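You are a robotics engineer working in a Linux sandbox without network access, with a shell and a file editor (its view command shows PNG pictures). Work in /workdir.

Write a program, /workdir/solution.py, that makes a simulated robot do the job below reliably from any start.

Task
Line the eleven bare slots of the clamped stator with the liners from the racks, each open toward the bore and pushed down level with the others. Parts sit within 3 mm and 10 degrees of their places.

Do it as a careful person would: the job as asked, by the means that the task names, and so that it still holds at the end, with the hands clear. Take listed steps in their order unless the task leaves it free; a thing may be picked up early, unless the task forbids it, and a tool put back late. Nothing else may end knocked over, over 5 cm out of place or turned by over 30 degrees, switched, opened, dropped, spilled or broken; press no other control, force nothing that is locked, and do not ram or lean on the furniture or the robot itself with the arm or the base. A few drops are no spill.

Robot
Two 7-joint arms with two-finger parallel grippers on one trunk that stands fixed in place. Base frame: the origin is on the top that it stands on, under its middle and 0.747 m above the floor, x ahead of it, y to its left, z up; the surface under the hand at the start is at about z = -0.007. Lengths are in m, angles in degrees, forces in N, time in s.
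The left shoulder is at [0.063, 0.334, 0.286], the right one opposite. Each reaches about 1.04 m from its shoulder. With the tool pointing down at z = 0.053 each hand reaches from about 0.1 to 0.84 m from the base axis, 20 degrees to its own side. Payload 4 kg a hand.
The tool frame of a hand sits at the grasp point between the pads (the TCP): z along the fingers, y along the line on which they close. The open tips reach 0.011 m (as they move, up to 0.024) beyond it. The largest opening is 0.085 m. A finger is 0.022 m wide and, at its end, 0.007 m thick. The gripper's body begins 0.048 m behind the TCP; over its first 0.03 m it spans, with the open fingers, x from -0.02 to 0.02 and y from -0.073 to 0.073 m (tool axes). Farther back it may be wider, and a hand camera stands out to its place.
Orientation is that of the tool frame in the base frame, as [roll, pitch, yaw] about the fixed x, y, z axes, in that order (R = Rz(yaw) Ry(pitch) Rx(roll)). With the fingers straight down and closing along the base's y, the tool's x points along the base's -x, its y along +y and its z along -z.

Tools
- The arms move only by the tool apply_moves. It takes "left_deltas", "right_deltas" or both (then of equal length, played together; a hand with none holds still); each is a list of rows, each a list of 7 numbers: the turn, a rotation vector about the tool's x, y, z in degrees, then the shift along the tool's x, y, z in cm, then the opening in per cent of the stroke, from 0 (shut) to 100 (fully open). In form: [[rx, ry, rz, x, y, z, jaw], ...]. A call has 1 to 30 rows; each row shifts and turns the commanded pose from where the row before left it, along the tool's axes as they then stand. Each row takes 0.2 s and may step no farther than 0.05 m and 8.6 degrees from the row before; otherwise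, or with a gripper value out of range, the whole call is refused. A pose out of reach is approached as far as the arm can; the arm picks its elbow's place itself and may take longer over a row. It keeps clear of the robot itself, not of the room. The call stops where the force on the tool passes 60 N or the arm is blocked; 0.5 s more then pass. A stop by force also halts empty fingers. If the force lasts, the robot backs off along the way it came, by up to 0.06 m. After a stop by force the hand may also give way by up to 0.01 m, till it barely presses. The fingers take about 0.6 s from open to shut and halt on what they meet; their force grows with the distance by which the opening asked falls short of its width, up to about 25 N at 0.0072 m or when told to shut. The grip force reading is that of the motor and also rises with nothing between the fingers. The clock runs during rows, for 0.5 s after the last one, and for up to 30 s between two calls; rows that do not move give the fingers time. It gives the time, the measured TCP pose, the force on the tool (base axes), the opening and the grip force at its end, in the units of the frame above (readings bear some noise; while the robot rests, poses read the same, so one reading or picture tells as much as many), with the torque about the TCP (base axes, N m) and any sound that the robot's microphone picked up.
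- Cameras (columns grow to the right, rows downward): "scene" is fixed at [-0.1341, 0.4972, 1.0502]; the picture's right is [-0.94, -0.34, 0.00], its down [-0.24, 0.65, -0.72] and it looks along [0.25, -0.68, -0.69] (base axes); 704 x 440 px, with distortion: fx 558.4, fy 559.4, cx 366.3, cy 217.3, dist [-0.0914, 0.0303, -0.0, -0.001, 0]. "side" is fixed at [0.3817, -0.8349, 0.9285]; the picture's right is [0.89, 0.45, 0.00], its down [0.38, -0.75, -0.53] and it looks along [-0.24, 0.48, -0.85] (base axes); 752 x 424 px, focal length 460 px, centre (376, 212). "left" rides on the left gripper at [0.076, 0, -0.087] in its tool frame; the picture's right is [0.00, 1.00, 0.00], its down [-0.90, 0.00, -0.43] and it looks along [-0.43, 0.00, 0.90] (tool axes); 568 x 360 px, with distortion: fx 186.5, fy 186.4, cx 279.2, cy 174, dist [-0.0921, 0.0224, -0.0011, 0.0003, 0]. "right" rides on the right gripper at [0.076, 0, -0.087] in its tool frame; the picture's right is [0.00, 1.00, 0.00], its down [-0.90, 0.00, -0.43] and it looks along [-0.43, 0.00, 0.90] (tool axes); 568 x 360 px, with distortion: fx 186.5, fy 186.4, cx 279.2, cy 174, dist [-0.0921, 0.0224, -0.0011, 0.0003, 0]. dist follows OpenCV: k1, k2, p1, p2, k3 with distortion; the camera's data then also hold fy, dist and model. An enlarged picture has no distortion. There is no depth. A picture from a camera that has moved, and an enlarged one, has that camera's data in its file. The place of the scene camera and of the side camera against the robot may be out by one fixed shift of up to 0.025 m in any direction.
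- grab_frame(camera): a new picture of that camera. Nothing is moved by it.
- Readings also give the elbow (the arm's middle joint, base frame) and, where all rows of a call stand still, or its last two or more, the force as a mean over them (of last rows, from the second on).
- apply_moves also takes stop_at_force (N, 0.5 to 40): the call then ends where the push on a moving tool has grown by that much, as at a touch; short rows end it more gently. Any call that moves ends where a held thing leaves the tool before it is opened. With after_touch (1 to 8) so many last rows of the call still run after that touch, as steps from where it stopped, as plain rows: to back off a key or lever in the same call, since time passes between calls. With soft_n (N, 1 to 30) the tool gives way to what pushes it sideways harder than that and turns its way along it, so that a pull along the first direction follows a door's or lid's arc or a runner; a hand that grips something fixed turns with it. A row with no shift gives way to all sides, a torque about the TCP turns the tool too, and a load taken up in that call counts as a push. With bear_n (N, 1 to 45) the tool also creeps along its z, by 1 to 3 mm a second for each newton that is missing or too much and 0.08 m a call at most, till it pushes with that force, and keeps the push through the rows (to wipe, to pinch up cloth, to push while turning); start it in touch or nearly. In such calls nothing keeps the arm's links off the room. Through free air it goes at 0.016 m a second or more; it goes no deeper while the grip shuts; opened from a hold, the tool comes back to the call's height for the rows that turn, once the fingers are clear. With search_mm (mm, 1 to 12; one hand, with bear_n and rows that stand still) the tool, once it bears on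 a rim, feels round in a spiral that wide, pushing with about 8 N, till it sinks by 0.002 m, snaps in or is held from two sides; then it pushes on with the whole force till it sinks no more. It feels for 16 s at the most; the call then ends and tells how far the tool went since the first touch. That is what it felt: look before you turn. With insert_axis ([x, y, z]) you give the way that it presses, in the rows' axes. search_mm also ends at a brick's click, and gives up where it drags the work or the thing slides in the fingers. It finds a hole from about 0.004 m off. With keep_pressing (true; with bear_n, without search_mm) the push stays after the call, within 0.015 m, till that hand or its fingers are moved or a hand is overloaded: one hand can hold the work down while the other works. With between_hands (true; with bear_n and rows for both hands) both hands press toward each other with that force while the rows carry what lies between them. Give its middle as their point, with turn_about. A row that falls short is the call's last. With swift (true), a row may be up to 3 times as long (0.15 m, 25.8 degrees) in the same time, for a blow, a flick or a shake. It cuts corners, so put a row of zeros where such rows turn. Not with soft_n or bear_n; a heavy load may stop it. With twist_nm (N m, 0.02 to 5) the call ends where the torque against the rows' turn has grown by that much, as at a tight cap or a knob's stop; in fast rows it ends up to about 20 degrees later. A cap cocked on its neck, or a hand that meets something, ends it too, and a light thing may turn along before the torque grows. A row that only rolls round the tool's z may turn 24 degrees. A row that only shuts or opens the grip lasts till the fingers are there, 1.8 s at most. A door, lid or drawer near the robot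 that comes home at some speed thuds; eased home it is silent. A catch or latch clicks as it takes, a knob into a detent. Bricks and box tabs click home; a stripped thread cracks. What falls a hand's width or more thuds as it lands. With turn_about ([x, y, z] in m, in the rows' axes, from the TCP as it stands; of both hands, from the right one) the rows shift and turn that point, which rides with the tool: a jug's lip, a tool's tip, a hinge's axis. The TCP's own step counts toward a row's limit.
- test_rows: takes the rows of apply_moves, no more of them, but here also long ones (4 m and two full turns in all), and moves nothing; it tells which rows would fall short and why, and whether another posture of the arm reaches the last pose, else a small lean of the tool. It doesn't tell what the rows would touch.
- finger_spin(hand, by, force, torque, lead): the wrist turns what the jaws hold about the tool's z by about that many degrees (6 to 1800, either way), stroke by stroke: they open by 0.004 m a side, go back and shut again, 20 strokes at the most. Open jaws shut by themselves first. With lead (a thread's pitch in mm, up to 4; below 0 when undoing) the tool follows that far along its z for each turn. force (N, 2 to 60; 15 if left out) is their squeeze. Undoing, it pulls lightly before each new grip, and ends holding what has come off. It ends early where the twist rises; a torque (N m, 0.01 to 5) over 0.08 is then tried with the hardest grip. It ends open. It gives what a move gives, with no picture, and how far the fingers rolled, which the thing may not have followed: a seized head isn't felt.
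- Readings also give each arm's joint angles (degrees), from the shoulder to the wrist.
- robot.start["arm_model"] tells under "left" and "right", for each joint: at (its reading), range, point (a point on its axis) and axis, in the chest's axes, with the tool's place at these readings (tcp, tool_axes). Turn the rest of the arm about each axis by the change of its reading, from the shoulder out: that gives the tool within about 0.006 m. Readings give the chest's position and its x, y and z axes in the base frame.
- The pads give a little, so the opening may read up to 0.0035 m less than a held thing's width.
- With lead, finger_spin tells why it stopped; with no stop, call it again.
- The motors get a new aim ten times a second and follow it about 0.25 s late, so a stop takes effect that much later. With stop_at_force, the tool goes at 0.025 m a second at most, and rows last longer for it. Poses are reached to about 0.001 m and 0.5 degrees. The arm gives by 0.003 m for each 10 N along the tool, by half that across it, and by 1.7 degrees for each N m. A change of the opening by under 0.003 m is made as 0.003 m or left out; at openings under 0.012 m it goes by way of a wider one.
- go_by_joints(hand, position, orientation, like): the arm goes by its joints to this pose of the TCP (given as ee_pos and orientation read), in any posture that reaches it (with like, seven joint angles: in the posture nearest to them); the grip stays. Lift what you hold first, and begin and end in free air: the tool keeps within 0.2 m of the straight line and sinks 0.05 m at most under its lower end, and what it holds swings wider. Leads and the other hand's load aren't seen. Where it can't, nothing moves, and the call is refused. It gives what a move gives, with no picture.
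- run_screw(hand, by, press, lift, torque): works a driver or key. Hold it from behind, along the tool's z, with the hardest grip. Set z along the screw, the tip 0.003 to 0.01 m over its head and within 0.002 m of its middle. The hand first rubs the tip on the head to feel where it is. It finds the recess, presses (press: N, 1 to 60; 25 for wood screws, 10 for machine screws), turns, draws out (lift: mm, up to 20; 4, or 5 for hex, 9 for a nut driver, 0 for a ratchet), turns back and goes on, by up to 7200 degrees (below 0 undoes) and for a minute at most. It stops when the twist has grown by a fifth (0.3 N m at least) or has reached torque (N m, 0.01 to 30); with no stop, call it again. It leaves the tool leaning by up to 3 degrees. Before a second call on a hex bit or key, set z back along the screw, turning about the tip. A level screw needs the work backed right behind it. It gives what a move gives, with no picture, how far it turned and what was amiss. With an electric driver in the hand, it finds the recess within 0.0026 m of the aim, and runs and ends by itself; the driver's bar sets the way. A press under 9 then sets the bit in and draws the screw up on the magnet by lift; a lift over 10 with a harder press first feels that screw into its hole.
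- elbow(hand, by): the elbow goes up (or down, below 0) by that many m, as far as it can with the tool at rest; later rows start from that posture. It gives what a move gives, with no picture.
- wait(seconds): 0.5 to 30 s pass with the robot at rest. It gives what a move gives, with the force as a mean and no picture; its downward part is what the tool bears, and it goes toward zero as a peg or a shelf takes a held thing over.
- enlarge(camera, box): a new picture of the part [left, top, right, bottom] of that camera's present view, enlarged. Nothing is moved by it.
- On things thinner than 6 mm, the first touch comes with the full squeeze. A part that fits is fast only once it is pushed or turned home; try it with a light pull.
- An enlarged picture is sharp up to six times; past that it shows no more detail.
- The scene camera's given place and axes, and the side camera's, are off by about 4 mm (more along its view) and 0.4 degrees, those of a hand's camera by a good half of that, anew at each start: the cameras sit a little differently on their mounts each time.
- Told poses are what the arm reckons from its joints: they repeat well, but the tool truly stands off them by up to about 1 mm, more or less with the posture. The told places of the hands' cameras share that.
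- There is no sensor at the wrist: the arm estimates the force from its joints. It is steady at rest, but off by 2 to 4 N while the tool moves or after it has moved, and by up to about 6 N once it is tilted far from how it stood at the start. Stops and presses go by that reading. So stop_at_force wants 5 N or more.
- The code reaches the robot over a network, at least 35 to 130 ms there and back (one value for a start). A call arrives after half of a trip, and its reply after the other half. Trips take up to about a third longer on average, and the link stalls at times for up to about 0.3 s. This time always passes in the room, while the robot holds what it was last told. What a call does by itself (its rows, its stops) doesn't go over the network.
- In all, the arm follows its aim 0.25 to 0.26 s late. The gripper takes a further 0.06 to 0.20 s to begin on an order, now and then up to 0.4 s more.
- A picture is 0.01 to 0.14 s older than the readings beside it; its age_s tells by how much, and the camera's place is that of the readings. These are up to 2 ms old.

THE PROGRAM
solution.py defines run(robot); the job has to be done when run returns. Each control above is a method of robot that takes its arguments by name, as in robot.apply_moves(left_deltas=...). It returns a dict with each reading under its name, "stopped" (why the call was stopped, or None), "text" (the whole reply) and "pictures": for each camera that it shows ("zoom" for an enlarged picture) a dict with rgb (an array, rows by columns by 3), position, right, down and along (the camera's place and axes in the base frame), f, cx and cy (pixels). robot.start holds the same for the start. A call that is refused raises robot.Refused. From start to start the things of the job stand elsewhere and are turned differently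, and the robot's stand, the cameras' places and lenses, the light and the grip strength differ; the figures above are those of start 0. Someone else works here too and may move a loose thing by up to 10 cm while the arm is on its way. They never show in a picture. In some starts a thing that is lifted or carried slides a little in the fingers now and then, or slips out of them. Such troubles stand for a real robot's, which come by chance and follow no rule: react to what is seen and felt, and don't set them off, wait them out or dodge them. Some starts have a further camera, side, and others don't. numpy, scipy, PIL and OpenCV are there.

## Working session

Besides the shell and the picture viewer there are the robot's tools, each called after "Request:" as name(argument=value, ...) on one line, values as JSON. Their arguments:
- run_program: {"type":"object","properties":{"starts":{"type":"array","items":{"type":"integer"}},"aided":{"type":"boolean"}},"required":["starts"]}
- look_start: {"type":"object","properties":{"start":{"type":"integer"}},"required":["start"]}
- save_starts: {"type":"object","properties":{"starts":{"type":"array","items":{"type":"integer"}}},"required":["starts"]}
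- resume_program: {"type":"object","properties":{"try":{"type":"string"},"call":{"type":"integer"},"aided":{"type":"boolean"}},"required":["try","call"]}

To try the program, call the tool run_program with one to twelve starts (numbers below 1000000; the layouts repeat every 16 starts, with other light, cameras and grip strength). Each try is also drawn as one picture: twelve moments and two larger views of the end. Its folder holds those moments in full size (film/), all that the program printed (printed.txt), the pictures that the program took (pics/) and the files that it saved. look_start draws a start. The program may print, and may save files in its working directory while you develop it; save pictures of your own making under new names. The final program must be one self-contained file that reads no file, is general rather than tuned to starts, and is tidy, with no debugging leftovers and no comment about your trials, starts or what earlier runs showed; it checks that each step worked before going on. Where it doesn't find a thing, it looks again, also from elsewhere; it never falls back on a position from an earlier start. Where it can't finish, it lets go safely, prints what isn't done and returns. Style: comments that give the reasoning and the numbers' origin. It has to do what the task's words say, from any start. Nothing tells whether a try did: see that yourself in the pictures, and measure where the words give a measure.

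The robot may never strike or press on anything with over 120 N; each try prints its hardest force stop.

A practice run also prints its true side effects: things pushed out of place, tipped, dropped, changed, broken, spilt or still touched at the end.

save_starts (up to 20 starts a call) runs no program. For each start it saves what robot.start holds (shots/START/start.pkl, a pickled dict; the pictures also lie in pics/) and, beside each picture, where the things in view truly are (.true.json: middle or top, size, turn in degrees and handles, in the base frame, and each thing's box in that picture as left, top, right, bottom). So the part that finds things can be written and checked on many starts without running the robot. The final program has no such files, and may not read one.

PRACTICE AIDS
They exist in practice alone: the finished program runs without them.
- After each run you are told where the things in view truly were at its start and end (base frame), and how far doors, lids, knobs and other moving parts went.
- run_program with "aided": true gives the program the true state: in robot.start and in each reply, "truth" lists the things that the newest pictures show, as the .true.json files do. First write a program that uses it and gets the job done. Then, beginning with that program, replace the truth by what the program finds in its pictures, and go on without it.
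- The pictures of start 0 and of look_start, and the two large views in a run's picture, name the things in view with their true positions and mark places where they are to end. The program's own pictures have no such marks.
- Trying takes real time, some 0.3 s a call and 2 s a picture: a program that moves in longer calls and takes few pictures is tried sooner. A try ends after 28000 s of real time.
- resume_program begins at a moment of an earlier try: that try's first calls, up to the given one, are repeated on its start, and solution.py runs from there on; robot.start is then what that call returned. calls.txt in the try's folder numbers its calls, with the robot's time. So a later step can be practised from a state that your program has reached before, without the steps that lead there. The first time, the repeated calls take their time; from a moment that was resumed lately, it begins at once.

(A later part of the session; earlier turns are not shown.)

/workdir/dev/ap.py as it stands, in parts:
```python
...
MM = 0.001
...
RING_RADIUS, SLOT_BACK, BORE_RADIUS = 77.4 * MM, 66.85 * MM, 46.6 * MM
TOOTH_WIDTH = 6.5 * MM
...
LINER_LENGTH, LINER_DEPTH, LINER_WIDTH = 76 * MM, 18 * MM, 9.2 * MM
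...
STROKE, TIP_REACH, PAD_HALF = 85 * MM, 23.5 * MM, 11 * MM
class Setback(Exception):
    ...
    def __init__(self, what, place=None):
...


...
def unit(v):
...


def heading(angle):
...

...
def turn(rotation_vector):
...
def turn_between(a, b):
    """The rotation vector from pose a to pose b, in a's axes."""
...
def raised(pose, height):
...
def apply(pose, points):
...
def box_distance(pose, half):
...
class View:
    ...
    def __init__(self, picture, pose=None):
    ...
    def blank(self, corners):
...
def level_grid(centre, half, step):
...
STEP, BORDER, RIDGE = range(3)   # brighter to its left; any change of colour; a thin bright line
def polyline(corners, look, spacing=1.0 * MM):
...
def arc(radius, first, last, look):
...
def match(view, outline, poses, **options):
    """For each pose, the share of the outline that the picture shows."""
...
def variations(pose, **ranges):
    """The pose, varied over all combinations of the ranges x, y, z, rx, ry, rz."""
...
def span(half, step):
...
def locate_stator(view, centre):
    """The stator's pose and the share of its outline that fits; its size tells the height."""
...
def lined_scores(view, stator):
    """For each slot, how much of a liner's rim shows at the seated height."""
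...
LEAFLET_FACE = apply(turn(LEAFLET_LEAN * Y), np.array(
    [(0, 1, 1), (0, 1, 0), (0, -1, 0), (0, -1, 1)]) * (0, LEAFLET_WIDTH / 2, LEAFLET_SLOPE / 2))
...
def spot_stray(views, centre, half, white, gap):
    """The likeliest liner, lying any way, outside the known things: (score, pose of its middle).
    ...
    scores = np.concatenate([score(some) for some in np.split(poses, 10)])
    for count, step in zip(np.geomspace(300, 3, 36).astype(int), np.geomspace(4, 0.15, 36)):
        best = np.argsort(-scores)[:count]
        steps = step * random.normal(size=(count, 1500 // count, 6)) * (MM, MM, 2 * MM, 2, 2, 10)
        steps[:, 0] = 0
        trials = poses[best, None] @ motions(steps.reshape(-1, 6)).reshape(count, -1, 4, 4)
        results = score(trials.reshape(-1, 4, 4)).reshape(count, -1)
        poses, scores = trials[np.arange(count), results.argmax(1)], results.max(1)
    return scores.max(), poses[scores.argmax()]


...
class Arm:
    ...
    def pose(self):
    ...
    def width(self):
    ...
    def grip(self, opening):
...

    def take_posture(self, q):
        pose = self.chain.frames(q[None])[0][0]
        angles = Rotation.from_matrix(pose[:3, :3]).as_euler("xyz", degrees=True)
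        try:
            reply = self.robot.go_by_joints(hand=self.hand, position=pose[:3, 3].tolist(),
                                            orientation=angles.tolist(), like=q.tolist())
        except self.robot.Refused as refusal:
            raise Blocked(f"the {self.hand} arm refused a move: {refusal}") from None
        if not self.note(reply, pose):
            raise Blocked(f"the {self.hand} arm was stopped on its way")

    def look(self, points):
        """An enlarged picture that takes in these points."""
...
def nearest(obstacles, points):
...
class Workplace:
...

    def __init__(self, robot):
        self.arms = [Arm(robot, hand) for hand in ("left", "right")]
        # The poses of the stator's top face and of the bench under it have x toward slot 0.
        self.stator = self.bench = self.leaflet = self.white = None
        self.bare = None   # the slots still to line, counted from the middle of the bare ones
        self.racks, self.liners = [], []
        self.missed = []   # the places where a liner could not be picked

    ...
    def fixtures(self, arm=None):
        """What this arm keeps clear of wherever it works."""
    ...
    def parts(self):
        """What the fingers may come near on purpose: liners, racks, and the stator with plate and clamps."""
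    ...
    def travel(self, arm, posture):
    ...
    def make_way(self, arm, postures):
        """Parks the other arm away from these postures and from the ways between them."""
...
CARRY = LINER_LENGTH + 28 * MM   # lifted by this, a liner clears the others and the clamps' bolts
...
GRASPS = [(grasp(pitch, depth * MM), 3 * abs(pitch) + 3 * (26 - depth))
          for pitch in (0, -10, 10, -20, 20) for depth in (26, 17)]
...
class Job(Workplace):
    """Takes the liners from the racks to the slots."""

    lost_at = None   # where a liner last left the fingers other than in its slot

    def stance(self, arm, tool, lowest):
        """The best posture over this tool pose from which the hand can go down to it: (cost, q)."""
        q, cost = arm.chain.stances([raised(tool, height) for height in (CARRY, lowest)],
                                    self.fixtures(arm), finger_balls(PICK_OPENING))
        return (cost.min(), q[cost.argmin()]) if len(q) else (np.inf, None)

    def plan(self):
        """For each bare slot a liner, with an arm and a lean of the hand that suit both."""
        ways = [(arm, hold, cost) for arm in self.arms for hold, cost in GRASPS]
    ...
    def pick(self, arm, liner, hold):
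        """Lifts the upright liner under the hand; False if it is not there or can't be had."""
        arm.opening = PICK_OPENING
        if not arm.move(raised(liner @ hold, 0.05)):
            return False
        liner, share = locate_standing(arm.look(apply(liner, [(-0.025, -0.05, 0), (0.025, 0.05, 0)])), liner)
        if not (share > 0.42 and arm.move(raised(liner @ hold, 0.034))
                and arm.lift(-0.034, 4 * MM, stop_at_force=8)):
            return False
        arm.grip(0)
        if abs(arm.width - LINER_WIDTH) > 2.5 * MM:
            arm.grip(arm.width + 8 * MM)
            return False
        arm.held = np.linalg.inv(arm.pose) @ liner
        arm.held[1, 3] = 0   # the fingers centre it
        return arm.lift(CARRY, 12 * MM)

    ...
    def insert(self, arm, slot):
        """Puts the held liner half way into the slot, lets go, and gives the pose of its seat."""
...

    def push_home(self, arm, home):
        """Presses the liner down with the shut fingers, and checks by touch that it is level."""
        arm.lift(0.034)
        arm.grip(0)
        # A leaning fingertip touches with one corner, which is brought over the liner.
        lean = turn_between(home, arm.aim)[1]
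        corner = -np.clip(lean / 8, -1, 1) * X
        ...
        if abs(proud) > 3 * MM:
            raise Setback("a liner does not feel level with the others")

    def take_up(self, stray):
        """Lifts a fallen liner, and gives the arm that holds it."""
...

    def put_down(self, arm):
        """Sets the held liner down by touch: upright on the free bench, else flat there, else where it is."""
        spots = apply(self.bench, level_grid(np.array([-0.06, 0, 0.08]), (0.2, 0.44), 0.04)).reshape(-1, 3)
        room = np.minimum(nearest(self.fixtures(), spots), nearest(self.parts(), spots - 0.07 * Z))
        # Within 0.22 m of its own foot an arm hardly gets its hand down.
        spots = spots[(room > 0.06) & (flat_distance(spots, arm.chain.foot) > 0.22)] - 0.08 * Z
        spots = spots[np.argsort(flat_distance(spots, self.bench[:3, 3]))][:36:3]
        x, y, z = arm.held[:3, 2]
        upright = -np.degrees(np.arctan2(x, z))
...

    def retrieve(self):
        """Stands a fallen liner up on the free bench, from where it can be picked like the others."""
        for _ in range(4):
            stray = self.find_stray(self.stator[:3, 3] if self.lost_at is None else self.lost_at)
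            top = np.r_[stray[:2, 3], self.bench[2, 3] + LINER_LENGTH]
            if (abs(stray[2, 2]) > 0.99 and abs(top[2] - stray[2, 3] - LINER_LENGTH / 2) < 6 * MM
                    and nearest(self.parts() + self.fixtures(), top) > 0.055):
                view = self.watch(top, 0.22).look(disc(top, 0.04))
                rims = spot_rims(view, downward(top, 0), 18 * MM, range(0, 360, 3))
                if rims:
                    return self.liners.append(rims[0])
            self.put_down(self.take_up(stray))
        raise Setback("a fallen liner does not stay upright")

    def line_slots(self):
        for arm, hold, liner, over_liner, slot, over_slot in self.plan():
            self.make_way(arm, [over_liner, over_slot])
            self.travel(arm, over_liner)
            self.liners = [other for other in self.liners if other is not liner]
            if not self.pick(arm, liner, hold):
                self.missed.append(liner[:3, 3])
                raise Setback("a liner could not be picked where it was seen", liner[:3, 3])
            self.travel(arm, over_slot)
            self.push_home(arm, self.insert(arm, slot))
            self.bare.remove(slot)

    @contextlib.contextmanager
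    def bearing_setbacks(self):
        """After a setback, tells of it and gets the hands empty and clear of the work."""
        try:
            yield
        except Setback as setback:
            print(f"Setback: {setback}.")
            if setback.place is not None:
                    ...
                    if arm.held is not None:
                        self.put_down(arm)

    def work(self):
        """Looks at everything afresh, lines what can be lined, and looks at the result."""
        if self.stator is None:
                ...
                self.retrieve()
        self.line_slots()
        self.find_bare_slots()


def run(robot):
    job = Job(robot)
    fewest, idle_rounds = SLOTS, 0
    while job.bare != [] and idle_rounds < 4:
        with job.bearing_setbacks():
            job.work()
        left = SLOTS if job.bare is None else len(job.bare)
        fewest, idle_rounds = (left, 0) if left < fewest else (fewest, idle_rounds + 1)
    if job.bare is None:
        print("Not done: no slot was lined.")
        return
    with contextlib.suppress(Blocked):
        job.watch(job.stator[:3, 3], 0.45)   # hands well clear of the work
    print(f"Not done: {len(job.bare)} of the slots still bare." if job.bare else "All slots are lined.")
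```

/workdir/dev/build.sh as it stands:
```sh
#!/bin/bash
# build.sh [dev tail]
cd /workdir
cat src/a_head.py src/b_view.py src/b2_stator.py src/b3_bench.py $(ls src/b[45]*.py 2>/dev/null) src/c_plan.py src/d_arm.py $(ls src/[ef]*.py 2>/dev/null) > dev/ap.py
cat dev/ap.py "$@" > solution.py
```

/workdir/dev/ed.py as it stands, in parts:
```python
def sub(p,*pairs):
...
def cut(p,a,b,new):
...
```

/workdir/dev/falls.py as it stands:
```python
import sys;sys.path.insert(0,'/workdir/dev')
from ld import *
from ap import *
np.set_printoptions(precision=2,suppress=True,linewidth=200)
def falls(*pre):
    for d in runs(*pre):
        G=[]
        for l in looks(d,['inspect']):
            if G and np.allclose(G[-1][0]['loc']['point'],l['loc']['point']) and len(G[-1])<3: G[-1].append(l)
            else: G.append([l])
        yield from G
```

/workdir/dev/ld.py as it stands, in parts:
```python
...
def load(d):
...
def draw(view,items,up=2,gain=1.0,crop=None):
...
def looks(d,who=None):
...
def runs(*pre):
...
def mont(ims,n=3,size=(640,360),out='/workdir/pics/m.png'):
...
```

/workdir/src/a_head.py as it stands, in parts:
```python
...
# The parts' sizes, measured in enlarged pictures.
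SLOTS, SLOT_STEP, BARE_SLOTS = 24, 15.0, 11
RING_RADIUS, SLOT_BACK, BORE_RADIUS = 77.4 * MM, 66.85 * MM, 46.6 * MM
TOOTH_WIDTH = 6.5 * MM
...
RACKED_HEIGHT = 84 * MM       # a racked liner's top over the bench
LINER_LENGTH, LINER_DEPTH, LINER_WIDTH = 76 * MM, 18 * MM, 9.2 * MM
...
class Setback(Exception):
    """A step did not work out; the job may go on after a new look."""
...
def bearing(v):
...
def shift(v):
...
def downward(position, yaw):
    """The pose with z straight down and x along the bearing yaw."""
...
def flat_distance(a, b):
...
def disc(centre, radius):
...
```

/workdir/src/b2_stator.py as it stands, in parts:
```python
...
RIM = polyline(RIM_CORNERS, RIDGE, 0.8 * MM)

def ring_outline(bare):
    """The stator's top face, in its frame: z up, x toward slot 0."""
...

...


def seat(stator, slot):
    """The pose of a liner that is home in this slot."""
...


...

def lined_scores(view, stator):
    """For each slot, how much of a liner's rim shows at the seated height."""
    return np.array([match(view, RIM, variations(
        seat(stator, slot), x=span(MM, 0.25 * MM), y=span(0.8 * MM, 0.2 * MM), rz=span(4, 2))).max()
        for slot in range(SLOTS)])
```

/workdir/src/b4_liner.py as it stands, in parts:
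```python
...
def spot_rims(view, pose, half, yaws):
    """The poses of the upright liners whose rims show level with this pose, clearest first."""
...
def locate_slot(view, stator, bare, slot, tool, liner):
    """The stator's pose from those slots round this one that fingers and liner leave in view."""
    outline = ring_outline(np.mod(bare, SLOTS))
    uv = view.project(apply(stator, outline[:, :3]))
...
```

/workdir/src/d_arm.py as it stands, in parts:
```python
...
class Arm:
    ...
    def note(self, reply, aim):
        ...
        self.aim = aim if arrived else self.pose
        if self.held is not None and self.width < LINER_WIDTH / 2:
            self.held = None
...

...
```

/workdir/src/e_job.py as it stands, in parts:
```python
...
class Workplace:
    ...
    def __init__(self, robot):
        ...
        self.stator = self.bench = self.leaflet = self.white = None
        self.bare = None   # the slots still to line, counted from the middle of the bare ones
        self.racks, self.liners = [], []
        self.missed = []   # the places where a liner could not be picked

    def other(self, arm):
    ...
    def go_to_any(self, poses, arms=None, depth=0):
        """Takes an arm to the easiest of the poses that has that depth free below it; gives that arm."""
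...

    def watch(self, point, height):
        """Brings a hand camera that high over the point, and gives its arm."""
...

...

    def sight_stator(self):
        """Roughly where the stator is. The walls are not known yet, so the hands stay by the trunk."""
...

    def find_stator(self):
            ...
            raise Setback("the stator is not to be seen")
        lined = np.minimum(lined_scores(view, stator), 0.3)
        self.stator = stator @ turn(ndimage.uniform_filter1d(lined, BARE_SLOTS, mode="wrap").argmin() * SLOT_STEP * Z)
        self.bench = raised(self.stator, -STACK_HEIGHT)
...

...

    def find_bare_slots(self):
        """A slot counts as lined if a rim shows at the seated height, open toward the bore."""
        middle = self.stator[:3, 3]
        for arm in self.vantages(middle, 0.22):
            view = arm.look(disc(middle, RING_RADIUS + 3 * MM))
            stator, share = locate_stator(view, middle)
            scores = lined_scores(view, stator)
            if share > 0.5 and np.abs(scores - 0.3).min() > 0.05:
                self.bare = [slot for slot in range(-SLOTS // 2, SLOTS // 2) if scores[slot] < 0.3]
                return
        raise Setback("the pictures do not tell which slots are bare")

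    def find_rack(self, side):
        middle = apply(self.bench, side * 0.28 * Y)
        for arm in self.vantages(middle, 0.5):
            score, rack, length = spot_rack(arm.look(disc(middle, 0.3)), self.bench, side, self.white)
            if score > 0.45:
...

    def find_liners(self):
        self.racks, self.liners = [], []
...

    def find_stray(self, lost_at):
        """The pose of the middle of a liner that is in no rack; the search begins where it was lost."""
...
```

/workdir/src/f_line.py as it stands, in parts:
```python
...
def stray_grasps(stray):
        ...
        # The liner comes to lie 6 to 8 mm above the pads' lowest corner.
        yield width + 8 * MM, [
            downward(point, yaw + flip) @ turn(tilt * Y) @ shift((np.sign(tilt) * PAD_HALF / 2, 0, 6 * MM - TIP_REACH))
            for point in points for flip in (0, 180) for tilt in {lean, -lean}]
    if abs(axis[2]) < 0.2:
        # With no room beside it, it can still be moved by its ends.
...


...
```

```bash
cd /workdir/dev && cat > t42.py <<'E'
from falls import *
ims=[]
for d in runs('015'):
    L=list(looks(d,['find_bare_slots','find_stator']))
    for l in L:
        v=l['view']; S=L[-1]['job']['stator']
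        s,share=locate_stator(v,S[:3,3]); s=s@turn(round(turn_between(s,S)[2]/15)*15*Z)
        sc=lined_scores(v,s)
        print(d,l['i'],round(share,2),(np.roll(sc,6)*100).astype(int),apply(np.linalg.inv(S),v.pose[:3,3]))
    for l in (L[0],L[-1]): ims.append(draw(l['view'],[(apply(S,[(0.07,0,0)]*1+[(0.07+i*.0003,0,0) for i in range(20)]),(255,0,0))],up=1))
mont(ims,2,(760,480))
E
timeout 500 python t42.py
```

```text
015_start17 11 0.92 [90  2  2  2  1  2  2  2  4  5  5  8 47 41 37 25 26 26 36 35 45 56 75 78] [ 0.04 -0.02  0.37]
015_start17 16 0.93 [96  4  4  2  4  2  3  3  4  3  1  5 52 43 45 37 36 46 57 60 56 82 80 91] [0.02 0.01 0.22]
015_start17 65 0.92 [94  1  5  2  3  3 83  3  3  2  4  2 57 43 40 41 40 42 59 77 67 69 81 87] [0.02 0.02 0.22]
015_start17 255 0.93 [84  4  6  3 73 78 80  4 77  6  2  3 58 44 46 37 25 28 35 37 45 64 83 86] [ 0.02 -0.02  0.22]
015_start17 257 0.89 [96 11  7  5 75 82 69  2 82  8  6 16 42 37 34 33 33 35 52 76 66 91 94 95] [0.08 0.03 0.22]
015_start17 259 0.89 [55  7  3 11 75 78 84  6 93  3  3  4 65 58 54 54 54 53 55 73 82 76 67 59] [-0.05 -0.07  0.22]
015_start17 532 0.92 [95 96 96  2 91 96 91 69 74  1  3  4 56 40 42 42 54 44 60 70 71 75 74 88] [0.02 0.02 0.22]
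015_start17 630 0.91 [95 88 97  5 90 92 92 68 73  2 68 76 54 42 44 55 55 54 63 66 61 75 84 90] [0.02 0.02 0.22]
015_start17 635 0.91 [93 94 96  4 94 95 91 71 80  2 69 77 54 42 41 44 38 45 61 78 69 78 76 88] [0.02 0.02 0.22]
015_start17 800 0.92 [94 93 94 91 82 91 83 68 69 80 60 63 45 39 47 36 36 40 48 49 51 72 83 79] [0.02 0.02 0.22]
015_start8 11 0.94 [68  1  1  1  1  4  6  3  5  5  3  2 44  8 17 32 37 36 37 39 41 42 48 73] [ 0.02 -0.05  0.36]
015_start8 15 0.91 [77  4  2  1  2  4  6  4  7  4  2  3 54 33 47 41 32 35 36 36 38 47 52 71] [ 0.01 -0.03  0.22]
015_start8 17 0.87 [84 14  7  4  4  5  4  4  4  7  4  8 66 62 40 38 30 30 60 39 45 59 76 77] [ 0.09 -0.    0.22]
015_start8 19 0.89 [58  6  4  5  5  5  5  2  2  2  4  5 64 49 52 55 48 50 63 80 76 63 76 63] [-0.06 -0.06  0.22]
015_start8 66 0.92 [83  3  2  3  4  5 90  2  5  3  3  4 80 54 47 46 39 37 38 40 43 59 71 88] [-0.   -0.03  0.22]
015_start8 183 0.92 [87  2  2  3  4  5 88  2  4  6  4  3 79 48 33 40 36 37 38 40 44 60 72 88] [-0.   -0.03  0.22]
015_start8 185 0.92 [75 12  8  5  1  4 55  6  4 12  6 14 57 42 47 44 63 35 35 36 39 53 65 73] [ 0.07 -0.04  0.22]
015_start8 287 0.93 [82  3  3  2  4  6 94  3  4  2  3  4 83 46 42 40 37 37 38 40 44 62 74 92] [-0.   -0.03  0.22]
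015_start8 517 0.93 [86  4  4  2  3  1 69  2  3  4  3  5 41 36 37 36 28 15 33 36 37 52 72 88] [ 0.03 -0.    0.22]
015_start8 519 0.88 [92 13  4  4  4  3 55  6  6  3  2 15 86 79 80 49 51 41 50 61 60 78 92 90] [0.05 0.07 0.22]
```

View /workdir/pics/m.png

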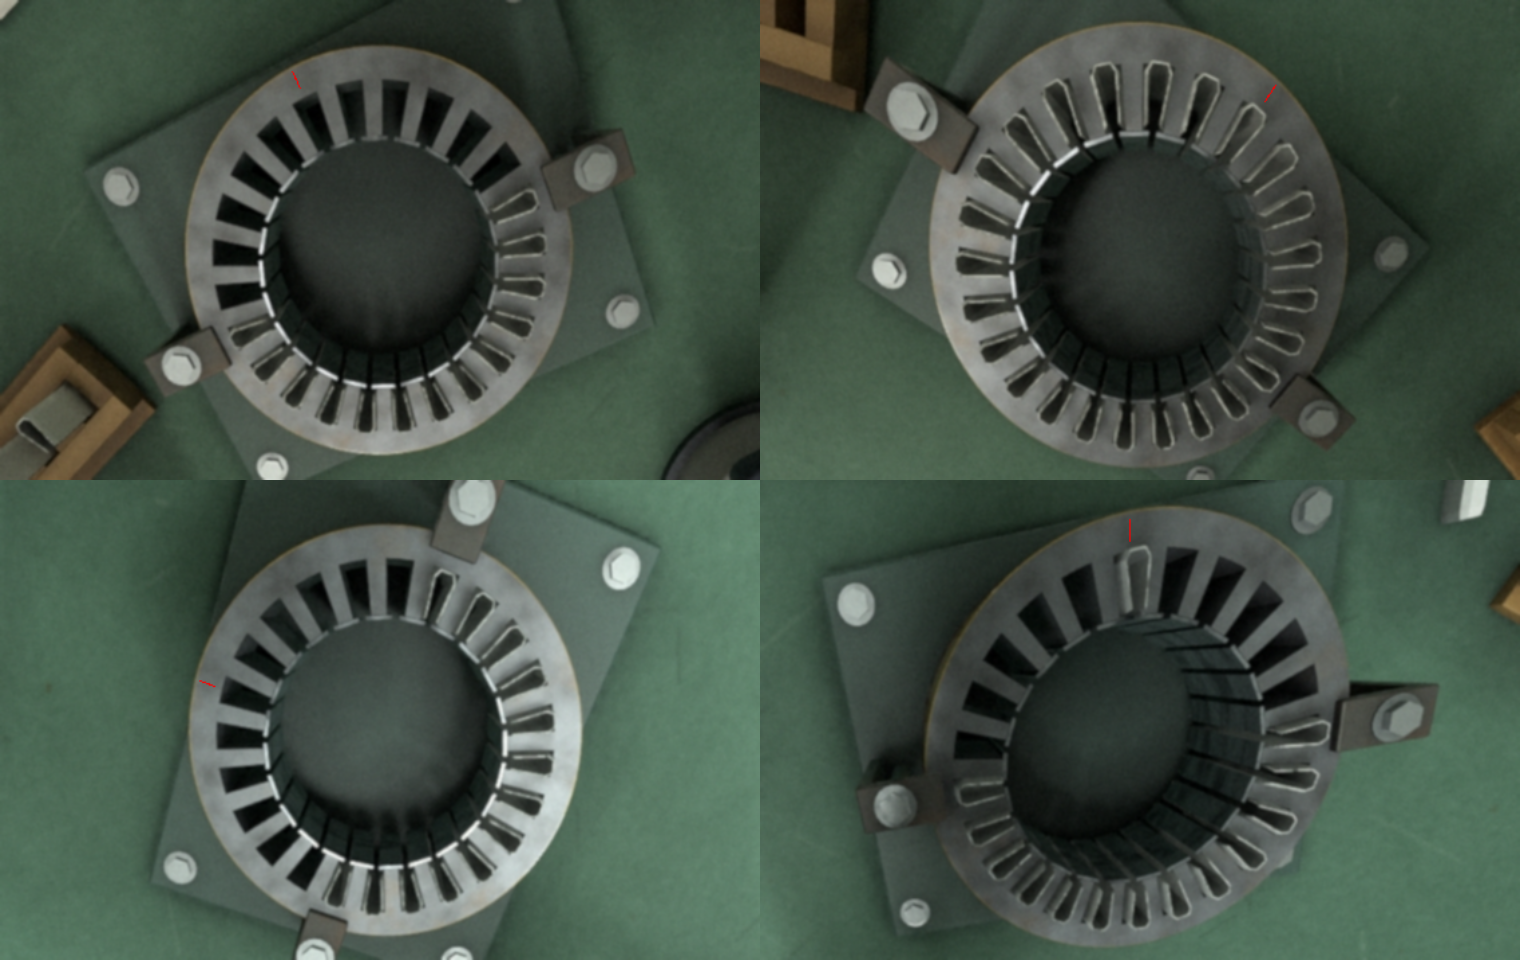

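```bash
cd /workdir/dev && cat > t43.py <<'E'
from falls import *
def tooth(angle, radius, side): return radius * heading(angle) + side * heading(angle + 90)
radii=(50*MM,66*MM)
B=np.vstack([polyline([tooth(7.5,r,-TOOTH_WIDTH/2) for r in radii],STEP,2*MM),polyline([tooth(-7.5,r,TOOTH_WIDTH/2) for r in radii[::-1]],STEP,2*MM),arc(SLOT_BACK,3.5,-3.5,STEP)])
for d in runs('015'):
    L=list(looks(d,['find_bare_slots','find_stator']))
    for l in L:
        v=l['view']; S=L[-1]['job']['stator']
        s,share=locate_stator(v,S[:3,3]); s=s@turn(round(turn_between(s,S)[2]/15)*15*Z)
        sc=lined_scores(v,s); b=match(v,B,variations(s,rz=np.arange(24)*15.),full=.5)
        print(d[-3:],l['i'],(np.roll(b,6)*100).astype(int),(np.roll(sc-b,6)*100).astype(int))
E
timeout 500 python t43.py
```

```text
t17 11 [27 86 85 85 82 82 86 89 90 92 92 93 52 58 52 50 52 58 58 54 50 47 45 39] [ 62 -84 -82 -83 -81 -80 -83 -87 -86 -86 -87 -84  -4 -16 -15 -24 -26 -31 -21 -18  -5   9  29  39]
t17 16 [21 84 83 82 82 80 85 89 90 93 93 94 63 65 61 55 52 43 34 18 16 15 11 15] [ 74 -79 -79 -79 -78 -77 -82 -85 -85 -89 -91 -88 -10 -21 -15 -18 -16   2  22  42  39  66  69  75]
t17 65 [14 85 84 83 82 80 34 86 88 91 91 93 45 59 65 61 53 45 34 20 13  9 15 11] [ 79 -83 -79 -80 -79 -76  48 -83 -84 -88 -87 -90  11 -16 -24 -20 -12  -2  24  57  53  59  65  76]
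t17 255 [23 83 83 78  3 10 14 86 34 89 90 90 19 26 25 34 46 62 67 60 52 44 46 36] [ 60 -79 -77 -75  70  68  66 -81  43 -83 -87 -87  38  18  21   3 -21 -33 -31 -22  -7  20  37  50]
t17 257 [28 79 80 81 27 44 39 87 10 92 92 92 69 77 77 75 71 57 31 23 24 45 50 38] [ 67 -67 -73 -75  47  37  29 -84  72 -84 -86 -75 -26 -40 -43 -41 -38 -22  20  53  41  45  44  57]
t17 259 [19 69 67 69 19 19 40 79 47 83 84 83  3 21 30 34 52 69 67 38 27  7  2 23] [ 36 -62 -63 -57  55  58  43 -72  46 -79 -80 -78  61  36  23  20   2 -16 -12  35  55  68  65  36]
t17 532 [14 14 26 81  7 31 38 11 21 90 91 92 43 54 61 55 44 40 29 15 11 13 11 14] [ 81  82  69 -79  84  64  52  58  52 -88 -88 -88  13 -14 -18 -12   9   3  30  55  59  61  62  73]
t17 630 [13 12 24 79  8 28 37 13 23 89 32 29 40 58 51 44 42 35 28 12 10 11 10 12] [ 81  75  72 -74  82  63  54  54  49 -87  36  47  14 -15  -6  10  13  18  35  54  51  63  74  78]
t17 635 [14 16 27 81  9 31 41 12 24 89 30 29 38 55 59 53 49 43 28 13 14 12 10 12] [ 79  78  69 -77  85  64  49  59  55 -87  39  48  15 -13 -17  -9 -10   2  32  65  55  66  65  75]
t17 800 [16 18 23 30  6 27 27 13 15 25 43 50 47 61 62 61 54 46 32 16 12 12 12 14] [ 77  74  70  61  76  64  56  55  54  55  16  12  -1 -22 -14 -24 -18  -5  15  32  38  59  71  64]
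rt8 11 [ 6 89 87 83 81 84 88 90 91 92 92 93 58 56 58 57 65 73 75 74 70 63 42 17] [ 62 -87 -86 -81 -79 -80 -81 -87 -86 -87 -88 -90 -13 -47 -41 -25 -28 -37 -37 -34 -28 -20   5  56]
rt8 15 [13 89 86 83 80 82 85 86 85 89 90 90 17 19 14 22 43 62 72 71 71 64 54 34] [ 63 -84 -83 -81 -78 -78 -78 -81 -78 -85 -87 -87  37  14  32  19 -10 -26 -36 -35 -32 -17  -2  36]
rt8 17 [37 90 90 91 90 85 85 82 83 89 89 87 36 47 42 51 62 52 55 43 60 65 54 40] [ 46 -76 -83 -87 -85 -80 -81 -78 -78 -82 -84 -78  30  15  -1 -13 -32 -22   5  -4 -15  -6  21  36]
rt8 19 [13 69 72 76 76 78 80 83 84 86 84 85 25 35 41 50 65 68 51 24  3  0 25 20] [ 44 -63 -67 -70 -71 -72 -75 -80 -81 -84 -80 -80  39  13  10   5 -16 -18  12  56  73  63  50  42]
rt8 66 [12 89 87 86 87 86 20 89 89 92 93 95 26 36 45 47 67 78 80 78 70 54 28 14] [ 71 -85 -84 -83 -82 -80  70 -86 -84 -88 -90 -90  54  18   1   0 -27 -41 -41 -38 -27   4  42  74]
rt8 183 [13 89 87 87 87 85 34 89 89 92 93 95 23 37 47 55 71 78 81 78 70 57 32 13] [ 74 -87 -84 -83 -82 -80  53 -87 -85 -86 -89 -92  55  11 -14 -14 -35 -40 -42 -38 -26   3  40  74]
rt8 185 [49 95 95 92 93 93 82 95 95 95 95 95 66 75 72 52 60 58 70 78 73 56 49 53] [ 25 -83 -86 -87 -91 -88 -26 -89 -90 -83 -88 -81  -8 -33 -24  -8   2 -23 -35 -41 -34  -2  15  19]
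rt8 287 [14 89 88 86 87 86 14 89 89 92 93 95 24 37 46 53 69 79 80 77 68 54 30 13] [ 68 -86 -84 -84 -82 -79  80 -86 -84 -89 -90 -91  59   9  -3 -13 -32 -41 -42 -36 -23   7  43  79]
rt8 517 [31 84 83 81 82 83 16 91 92 93 93 93 67 68 58 42 56 59 53 44 38 32 36 37] [ 54 -79 -78 -79 -78 -81  52 -88 -88 -89 -90 -88 -26 -32 -20  -6 -28 -43 -19  -7  -1  20  35  51]
rt8 519 [48 74 73 70 69 66 13 67 67 75 78 77 18 27 39 52 55 52 44 21  6  7 13 29] [ 44 -61 -68 -66 -64 -63  42 -60 -60 -71 -75 -62  67  51  40  -3  -4 -10   5  40  54  70  78  61]
```

```bash
cd /workdir && cat dev/ed.py && cat > /tmp/e1.py <<'E'
import sys; sys.path.insert(0,'/workdir/dev')
from ed import *
cut('b2_stator.py','def ring_outline(bare):','def seat(stator, slot):','''def on_tooth(angle, radius, side):
    return radius * heading(angle) + side * heading(angle + 90)


def slot_outline(slot):
    """The black mouth of a bare slot, in the stator's frame: z up, x toward slot 0."""
    before, after, radii = (slot - 0.5) * SLOT_STEP, (slot + 0.5) * SLOT_STEP, (50 * MM, 66 * MM)
    return np.vstack([polyline([on_tooth(after, r, -TOOTH_WIDTH / 2) for r in radii], STEP, 2 * MM),
                      polyline([on_tooth(before, r, TOOTH_WIDTH / 2) for r in radii[::-1]], STEP, 2 * MM),
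                      arc(SLOT_BACK, after - 4, before + 4, STEP)])


def ring_outline(bare):
    """The stator's top face: its outer edge, the teeth's tips and these bare slots."""
    tips = [polyline([on_tooth((slot + 0.5) * SLOT_STEP, BORE_RADIUS, side * 4 * MM) for side in (1, -1)],
                     STEP, 2 * MM) for slot in range(SLOTS)]
    return np.vstack([arc(RING_RADIUS, 0, 360, BORDER), *tips, *map(slot_outline, bare)])


''')
cut('b2_stator.py','def lined_scores(view, stator):',None,'''def lined_scores(view, stator):
    """For each slot: above 0 if a rim shows at the seated height, open toward the bore; else below."""
    play = dict(x=span(MM, 0.25 * MM), y=span(0.8 * MM, 0.2 * MM), rz=span(4, 2))
    rims = np.array([match(view, RIM, variations(seat(stator, slot), **play)).max() for slot in range(SLOTS)])
    # Glare on the face hides a white rim but not a black mouth, so both count.
    mouths = match(view, slot_outline(0), variations(stator, rz=np.arange(SLOTS) * SLOT_STEP), full=0.5)
    return rims - mouths / 2 + 0.1


''')
sub('b4_liner.py',('ring_outline(np.mod(bare, SLOTS))','ring_outline(bare)'))
sub('a_head.py',('SLOTS, SLOT_STEP, BARE_SLOTS = 24, 15.0, 11\n','SLOTS, SLOT_STEP = 24, 15.0\nSLOTS_TO_LINE = range(-5, 6)   # the eleven bare ones lie in a row; its middle is slot 0\n'))
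sub('e_job.py',
('''        self.bare = None   # the slots still to line, counted from the middle of the bare ones
        self.racks, self.liners = [], []
        self.missed = []   # the places where a liner could not be picked
''','''        self.bare = list(SLOTS_TO_LINE)
        self.racks, self.liners = [], []
        self.spots = []   # the places on the free bench where a liner may stand
        self.missed = []   # the places where a liner could not be picked
'''),
('''ndimage.uniform_filter1d(lined, BARE_SLOTS, mode="wrap").argmin() * SLOT_STEP * Z)''','middle_slot * SLOT_STEP * Z)'),
('''        lined = np.minimum(lined_scores(view, stator), 0.3)
''','''        middle_slot = ndimage.uniform_filter1d(lined_scores(view, stator), len(SLOTS_TO_LINE), mode="wrap").argmin()
'''))
cut('e_job.py','    def watch(self, point, height):','    def sight_stator(self):','''    def watch(self, point, height, aside=0):
        """Brings a hand camera that high over the point, and that many heights aside; gives its arm."""
        # The view that is free of the fingers has its middle 7 degrees off the tool's axis.
        tool = shift(height * np.array([0.12, aside, -1]) - self.arms[0].camera[:3, 3])
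        return self.go_to_any([downward(point, yaw) @ tool for yaw in range(0, 360, 30)])

    def vantages(self, point, height):
        """Yields an arm with its camera over the point, then 20 degrees to either side, where one gets there."""
        for aside in (0, -0.36, 0.36):
            with contextlib.suppress(Blocked):
                yield self.watch(point, height, aside)

''')
cut('e_job.py','    def find_bare_slots(self):','    def find_rack(self, side):','''    def find_bare_slots(self):
        middle, scores = self.stator[:3, 3], []
        for arm in self.vantages(middle, 0.22):
            view = arm.look(disc(middle, RING_RADIUS + 3 * MM))
            stator, share = locate_stator(view, middle)
            if share > 0.5:
                # The outline alone does not tell which slot is slot 0.
                self.stator = stator @ turn(round(turn_between(stator, self.stator)[2] / SLOT_STEP) * SLOT_STEP * Z)
                scores.append(lined_scores(view, self.stator)[SLOTS_TO_LINE])
                if np.abs(np.mean(scores, 0)).min() > 0.1:
                    break
        if not scores:
            raise Setback("the slots are not to be seen")
        self.bare = list(itertools.compress(SLOTS_TO_LINE, np.mean(scores, 0) < 0))

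''')
cut('e_job.py','    def find_liners(self):','    def find_stray(self, lost_at):','''    def add_liners(self, liners):
        for liner in liners:
            place = liner[:3, 3]
            known = any(flat_distance(place, other[:3, 3]) < 15 * MM for other in self.liners)
            # One that was missed twice cannot be had as it stands: it counts as fallen.
            if not known and sum(flat_distance(place, miss) < 10 * MM for miss in self.missed) < 2:
                self.liners.append(liner)

    def find_upright(self, spot):
        """Looks for a liner that stands on the free bench at this spot; False if there is none to pick."""
        top, count = np.r_[spot[:2], self.bench[2, 3] + LINER_LENGTH], len(self.liners)
        for arm in self.vantages(top, 0.22):
            self.add_liners(spot_rims(arm.look(disc(top, 0.04)), downward(top, 0), 20 * MM, range(0, 360, 3))[:1])
            if len(self.liners) > count:
                self.spots.append(spot)
                return True
        return False

    def find_liners(self):
        spots, self.spots, self.racks, self.liners = self.spots, [], [], []
        yaws = np.r_[span(12, 3), 180 + span(12, 3)]
        for side in (-1, 1):
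            tops = self.find_rack(side) @ downward(RACKED_HEIGHT * Z, 0)
            arm = self.watch(tops[:3, 3], 0.28)
            # A picture of half a rack is just fine enough to show the rims.
            for half in (tops @ shift(-0.055 * Y), tops @ shift(0.055 * Y)):
                self.add_liners(spot_rims(arm.look(disc(half[:3, 3], 0.06)), half, (0.04, 0.075), yaws))
        for spot in spots:
            self.find_upright(spot)

''')
E
python /tmp/e1.py; cat > dev/t44.py <<'E'
from falls import *
import json,os
# rack extents in the bench frame
seen=set()
for d in runs('00','01'):
    n=int(d.split('start')[1])%16
    if n in seen: continue
    try: L=pickle.load(open(f'/workdir/runs/{d}/looks.pkl','rb'))
    except Exception: continue
    J=[l['job'] for l in L if l.get('job',{}).get('liners') and len(l['job']['liners'])>=10]
    if not J: continue
    seen.add(n); j=J[0]
    P=apply(np.linalg.inv(j['stator']),np.array([l[:3,3] for l in j['liners']]))
    print(d,P.min(0)[:2],P.max(0)[:2],'trunk',apply(np.linalg.inv(j['stator']),np.zeros(3))[:2],round(bearing(j['stator'][:,0])))
E
cd dev; python t44.py
```

```text
def sub(p,*pairs):
    p='/workdir/src/'+p;s=open(p).read()
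    for a,b in pairs:
        assert a in s,(p,a)
        s=s.replace(a,b)
    open(p,'w').write(s)
def cut(p,a,b,new):
    p='/workdir/src/'+p;s=open(p).read();i=s.index(a);j=len(s) if b is None else s.index(b,i+1)
    open(p,'w').write(s[:i]+new+s[j:])
014_start17 [-0.05 -0.35] [0.06 0.31] trunk [-0.2  -0.13] -6
014_start21 [-0.09 -0.36] [0.04 0.35] trunk [-0.25  0.32] 6
014_start23 [-0.02 -0.33] [0.07 0.36] trunk [-0.12 -0.28] -40
014_start27 [-0.04 -0.29] [0.08 0.35] trunk [-0.06  0.31] 48
014_start8 [-0.03 -0.32] [0.04 0.35] trunk [-0.05  0.44] 40
```

```bash
cd /workdir && cat > /tmp/e2.py <<'E'
import sys; sys.path.insert(0,'/workdir/dev')
from ed import *
cut('e_job.py','    def find_stray(self, lost_at):',None,'''    def find_stray(self, lost_at):
        """The pose of the middle of a liner that is in no rack; the search begins where it was lost."""
        # The racks stand within 0.4 m to the side; what lies beyond 0.5 m belongs to other work.
        known = self.fixtures() + self.parts() + [box_distance(self.bench @ shift(y * Y), 1) for y in (-1.5, 1.5)]
        areas = apply(self.bench, [(x, y, 0) for x in (-0.13, 0.09) for y in np.linspace(-0.36, 0.36, 4)])
        for place in [lost_at, *sorted(areas, key=lambda area: flat_distance(area, lost_at))]:
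            # A wide look finds it, and a close one confirms it.
            for height, half, least in ((0.33, 0.15, 0.33), (0.27, 0.05, 0.42)):
                place = np.r_[place[:2], self.bench[2, 3]]
                views = [arm.look([*disc(place, half), place + 0.1 * Z]) for arm in self.vantages(place, height)]
                if len(views) < 2:
                    break
                for view in views:
                    view.blank(apply(self.leaflet, LEAFLET_FACE))   # its white margin looks like a liner
                score, stray = spot_stray(views, place, half, self.white, lambda points: nearest(known, points))
                if score < least:
                    break
                place = stray[:3, 3]
            else:
                return stray
        raise Setback("a missing liner is not to be seen")


''')
sub('d_arm.py',('''    def take_posture(self, q):''','''    def pinch(self):
        """Takes a liner by whichever of its sizes lies between the fingers; False if none does."""
        # 4 mm of squeeze make about 8 N. The full grip buckles a liner except across its width.
        for size in (LINER_LENGTH, LINER_DEPTH, LINER_WIDTH):
            if size < self.opening:
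                self.grip(size - 4 * MM)
                if self.width > size - 3 * MM:
                    return self.width < size + 3 * MM
        return False

    def take_posture(self, q):'''))
sub('f_line.py',
('''    lost_at = None   # where a liner last left the fingers other than in its slot

''','''    def __init__(self, robot):
        super().__init__(robot)
        self.level = set()   # the slots whose liner was felt to be level with the others
        self.lost_at = None   # where a liner last left the fingers other than in its slot

'''),
('''        arm.grip(0)
        if arm.width < LINER_WIDTH / 2:
            raise Setback("the fingers missed a fallen liner")
''','''        if not arm.pinch():
            arm.grip(opening)
            raise Setback("the fingers missed a fallen liner", stray[:3, 3])
'''),
('''        room = np.minimum(nearest(self.fixtures(), spots), nearest(self.parts(), spots - 0.07 * Z))
        # Within 0.22 m of its own foot an arm hardly gets its hand down.
        spots = spots[(room > 0.06) & (flat_distance(spots, arm.chain.foot) > 0.22)] - 0.08 * Z
        spots = spots[np.argsort(flat_distance(spots, self.bench[:3, 3]))][:36:3]
''',''),
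('''        spots = apply(self.bench, level_grid(np.array([-0.06, 0, 0.08]), (0.2, 0.44), 0.04)).reshape(-1, 3)
''','''        spots = self.free_spots(arm)
'''),
('''    def put_down(self, arm):''','''    def free_spots(self, arm):
        """Some places on the bench where this arm has room to set a liner down, and to pick it any way round."""
        spots = apply(self.bench, level_grid(-0.06 * X, (0.2, 0.44), 0.04)).reshape(-1, 3)
        # The room wanted: 0.09 m for the fingers, 0.15 m for the wrist 0.16 m up, and 0.3 m to
        # the arm's own foot, as it hardly gets its hand down nearer than that.
        lacks = (0.09 - nearest(self.parts(), spots), 0.15 - nearest(self.fixtures(), spots + 0.16 * Z),
                 (0.3 - flat_distance(spots, arm.chain.foot)) / 2)
        cost = 20 * np.max(lacks, 0).clip(0) + flat_distance(spots, arm.chain.foot)
        return spots[np.argsort(cost)][:16:2]

    def put_down(self, arm):'''),
)
cut('f_line.py','    def retrieve(self):','    @contextlib.contextmanager','''    def retrieve(self):
        """Stands a fallen liner up on the free bench, from where it can be picked like the others."""
        for _ in range(4):
            stray = self.find_stray(self.stator[:3, 3] if self.lost_at is None else self.lost_at)
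            place = stray[:3, 3]
            if abs(stray[2, 2]) > 0.97 and nearest(self.parts(), place) > 0.045 and self.find_upright(place):
                return
            self.put_down(self.take_up(stray))
            if self.find_upright(self.lost_at):
                return
        raise Setback("a fallen liner does not stay upright")

    def line_slots(self):
        for arm, hold, liner, over_liner, slot, over_slot in self.plan():
            self.make_way(arm, [over_liner, over_slot])
            self.travel(arm, over_liner)
            self.liners = [other for other in self.liners if other is not liner]
            if not self.pick(arm, liner, hold):
                self.missed.append(liner[:3, 3])
                raise Setback("a liner could not be picked where it was seen", liner[:3, 3])
            self.travel(arm, over_slot)
            self.push_home(arm, slot, self.insert(arm, slot))
            self.bare.remove(slot)
        self.missed += [liner[:3, 3] for liner in self.liners]   # no arm gets at these

    def level_the_rest(self):
        """Pushes down the liners that went in by themselves, or did not feel level."""
        for slot in set(SLOTS_TO_LINE) - set(self.bare) - self.level:
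            home = seat(self.stator, slot)
            arm = self.go_to_any([raised(home @ hold, CARRY) for hold, _ in GRASPS], depth=CARRY - 0.02)
            self.push_home(arm, slot, home)

''')
sub('f_line.py',
('def push_home(self, arm, home):','def push_home(self, arm, slot, home):'),
('''            raise Setback("a liner does not feel level with the others")
''','''            raise Setback("a liner does not feel level with the others")
        self.level.add(slot)
'''),
('''                        self.put_down(arm)

''','''                        self.put_down(arm)
                        self.spots.append(self.lost_at)

'''),
('''        self.line_slots()
        self.find_bare_slots()
''','''        self.line_slots()
        self.find_bare_slots()
        self.level_the_rest()

    def unfinished(self):
        return len(SLOTS_TO_LINE) - len(self.level - set(self.bare))
'''))
cut('f_line.py','def run(robot):',None,'''def run(robot):
    job, idle_rounds = Job(robot), 0
    fewest = job.unfinished()
    while job.unfinished() and idle_rounds < 4:
        with job.bearing_setbacks():
            job.work()
        fewest, idle_rounds = (job.unfinished(), 0) if job.unfinished() < fewest else (fewest, idle_rounds + 1)
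    if job.stator is not None:
        with contextlib.suppress(Blocked):
            job.watch(job.stator[:3, 3], 0.45)   # hands well clear of the work
    if job.unfinished():
        print(f"Not done: {job.unfinished()} of the slots still without a liner that is level with the others.")
    else:
        print("All slots are lined.")
''')
sub('b5_stray.py',('''    return scores.max(), poses[scores.argmax()]
''','''    pose = poses[scores.argmax()]
    # Propped on the lowest thing there is, the stator's plate, it would slope by 9 degrees.
    slope = np.degrees(np.arcsin(pose[2, 2]))
    if abs(slope) < 7:
        pose = pose @ turn(slope * unit(np.cross(Z, pose[:3, 2])) @ pose[:3, :3])
    return scores.max(), pose
'''))
E
python /tmp/e2.py && dev/build.sh dev/tr.py dev/drop.py dev/rec.py && cd dev && python -c "
from ap import *
p=turn(30*Z)@turn(85*Y)@turn(40*Z); s=np.degrees(np.arcsin(p[2,2])); q=p@turn(s*unit(np.cross(Z,p[:3,2]))@p[:3,:3]); print(s,q[:3,2],p[:3,2]); print(np.arange(24)[SLOTS_TO_LINE])"
```

```text
4.999999999999992 [8.66025404e-01 5.00000000e-01 1.25025376e-17] [0.86272992 0.49809735 0.08715574]
[19 20 21 22 23  0  1  2  3  4  5]
```

```bash
cd /workdir && cat > /tmp/e3.py <<'E'
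import sys; sys.path.insert(0,'/workdir/dev')
from ed import *
sub('d_arm.py',('self.width < LINER_WIDTH / 2:','self.width < max(self.opening + MM, LINER_WIDTH / 2):'))
sub('f_line.py',('''        yield width + 8 * MM, [
            downward(point, yaw + flip) @ turn(tilt * Y) @ shift((np.sign(tilt) * PAD_HALF / 2, 0, 6 * MM - TIP_REACH))
            for point in points for flip in (0, 180) for tilt in {lean, -lean}]
''','''        tools = [turn(tilt * Y) @ shift((np.sign(tilt) * PAD_HALF / 2, 0, 6 * MM - TIP_REACH))
                 for tilt in {lean, -lean}]
        for opening in (LINER_DEPTH + 14 * MM, width + 8 * MM):
            yield opening, [downward(point, yaw + flip) @ tool
                            for point in points for flip in (0, 180) for tool in tools]
'''))
E
python /tmp/e3.py && dev/build.sh dev/tr.py dev/drop.py dev/rec.py
```

```text
(no output)
```

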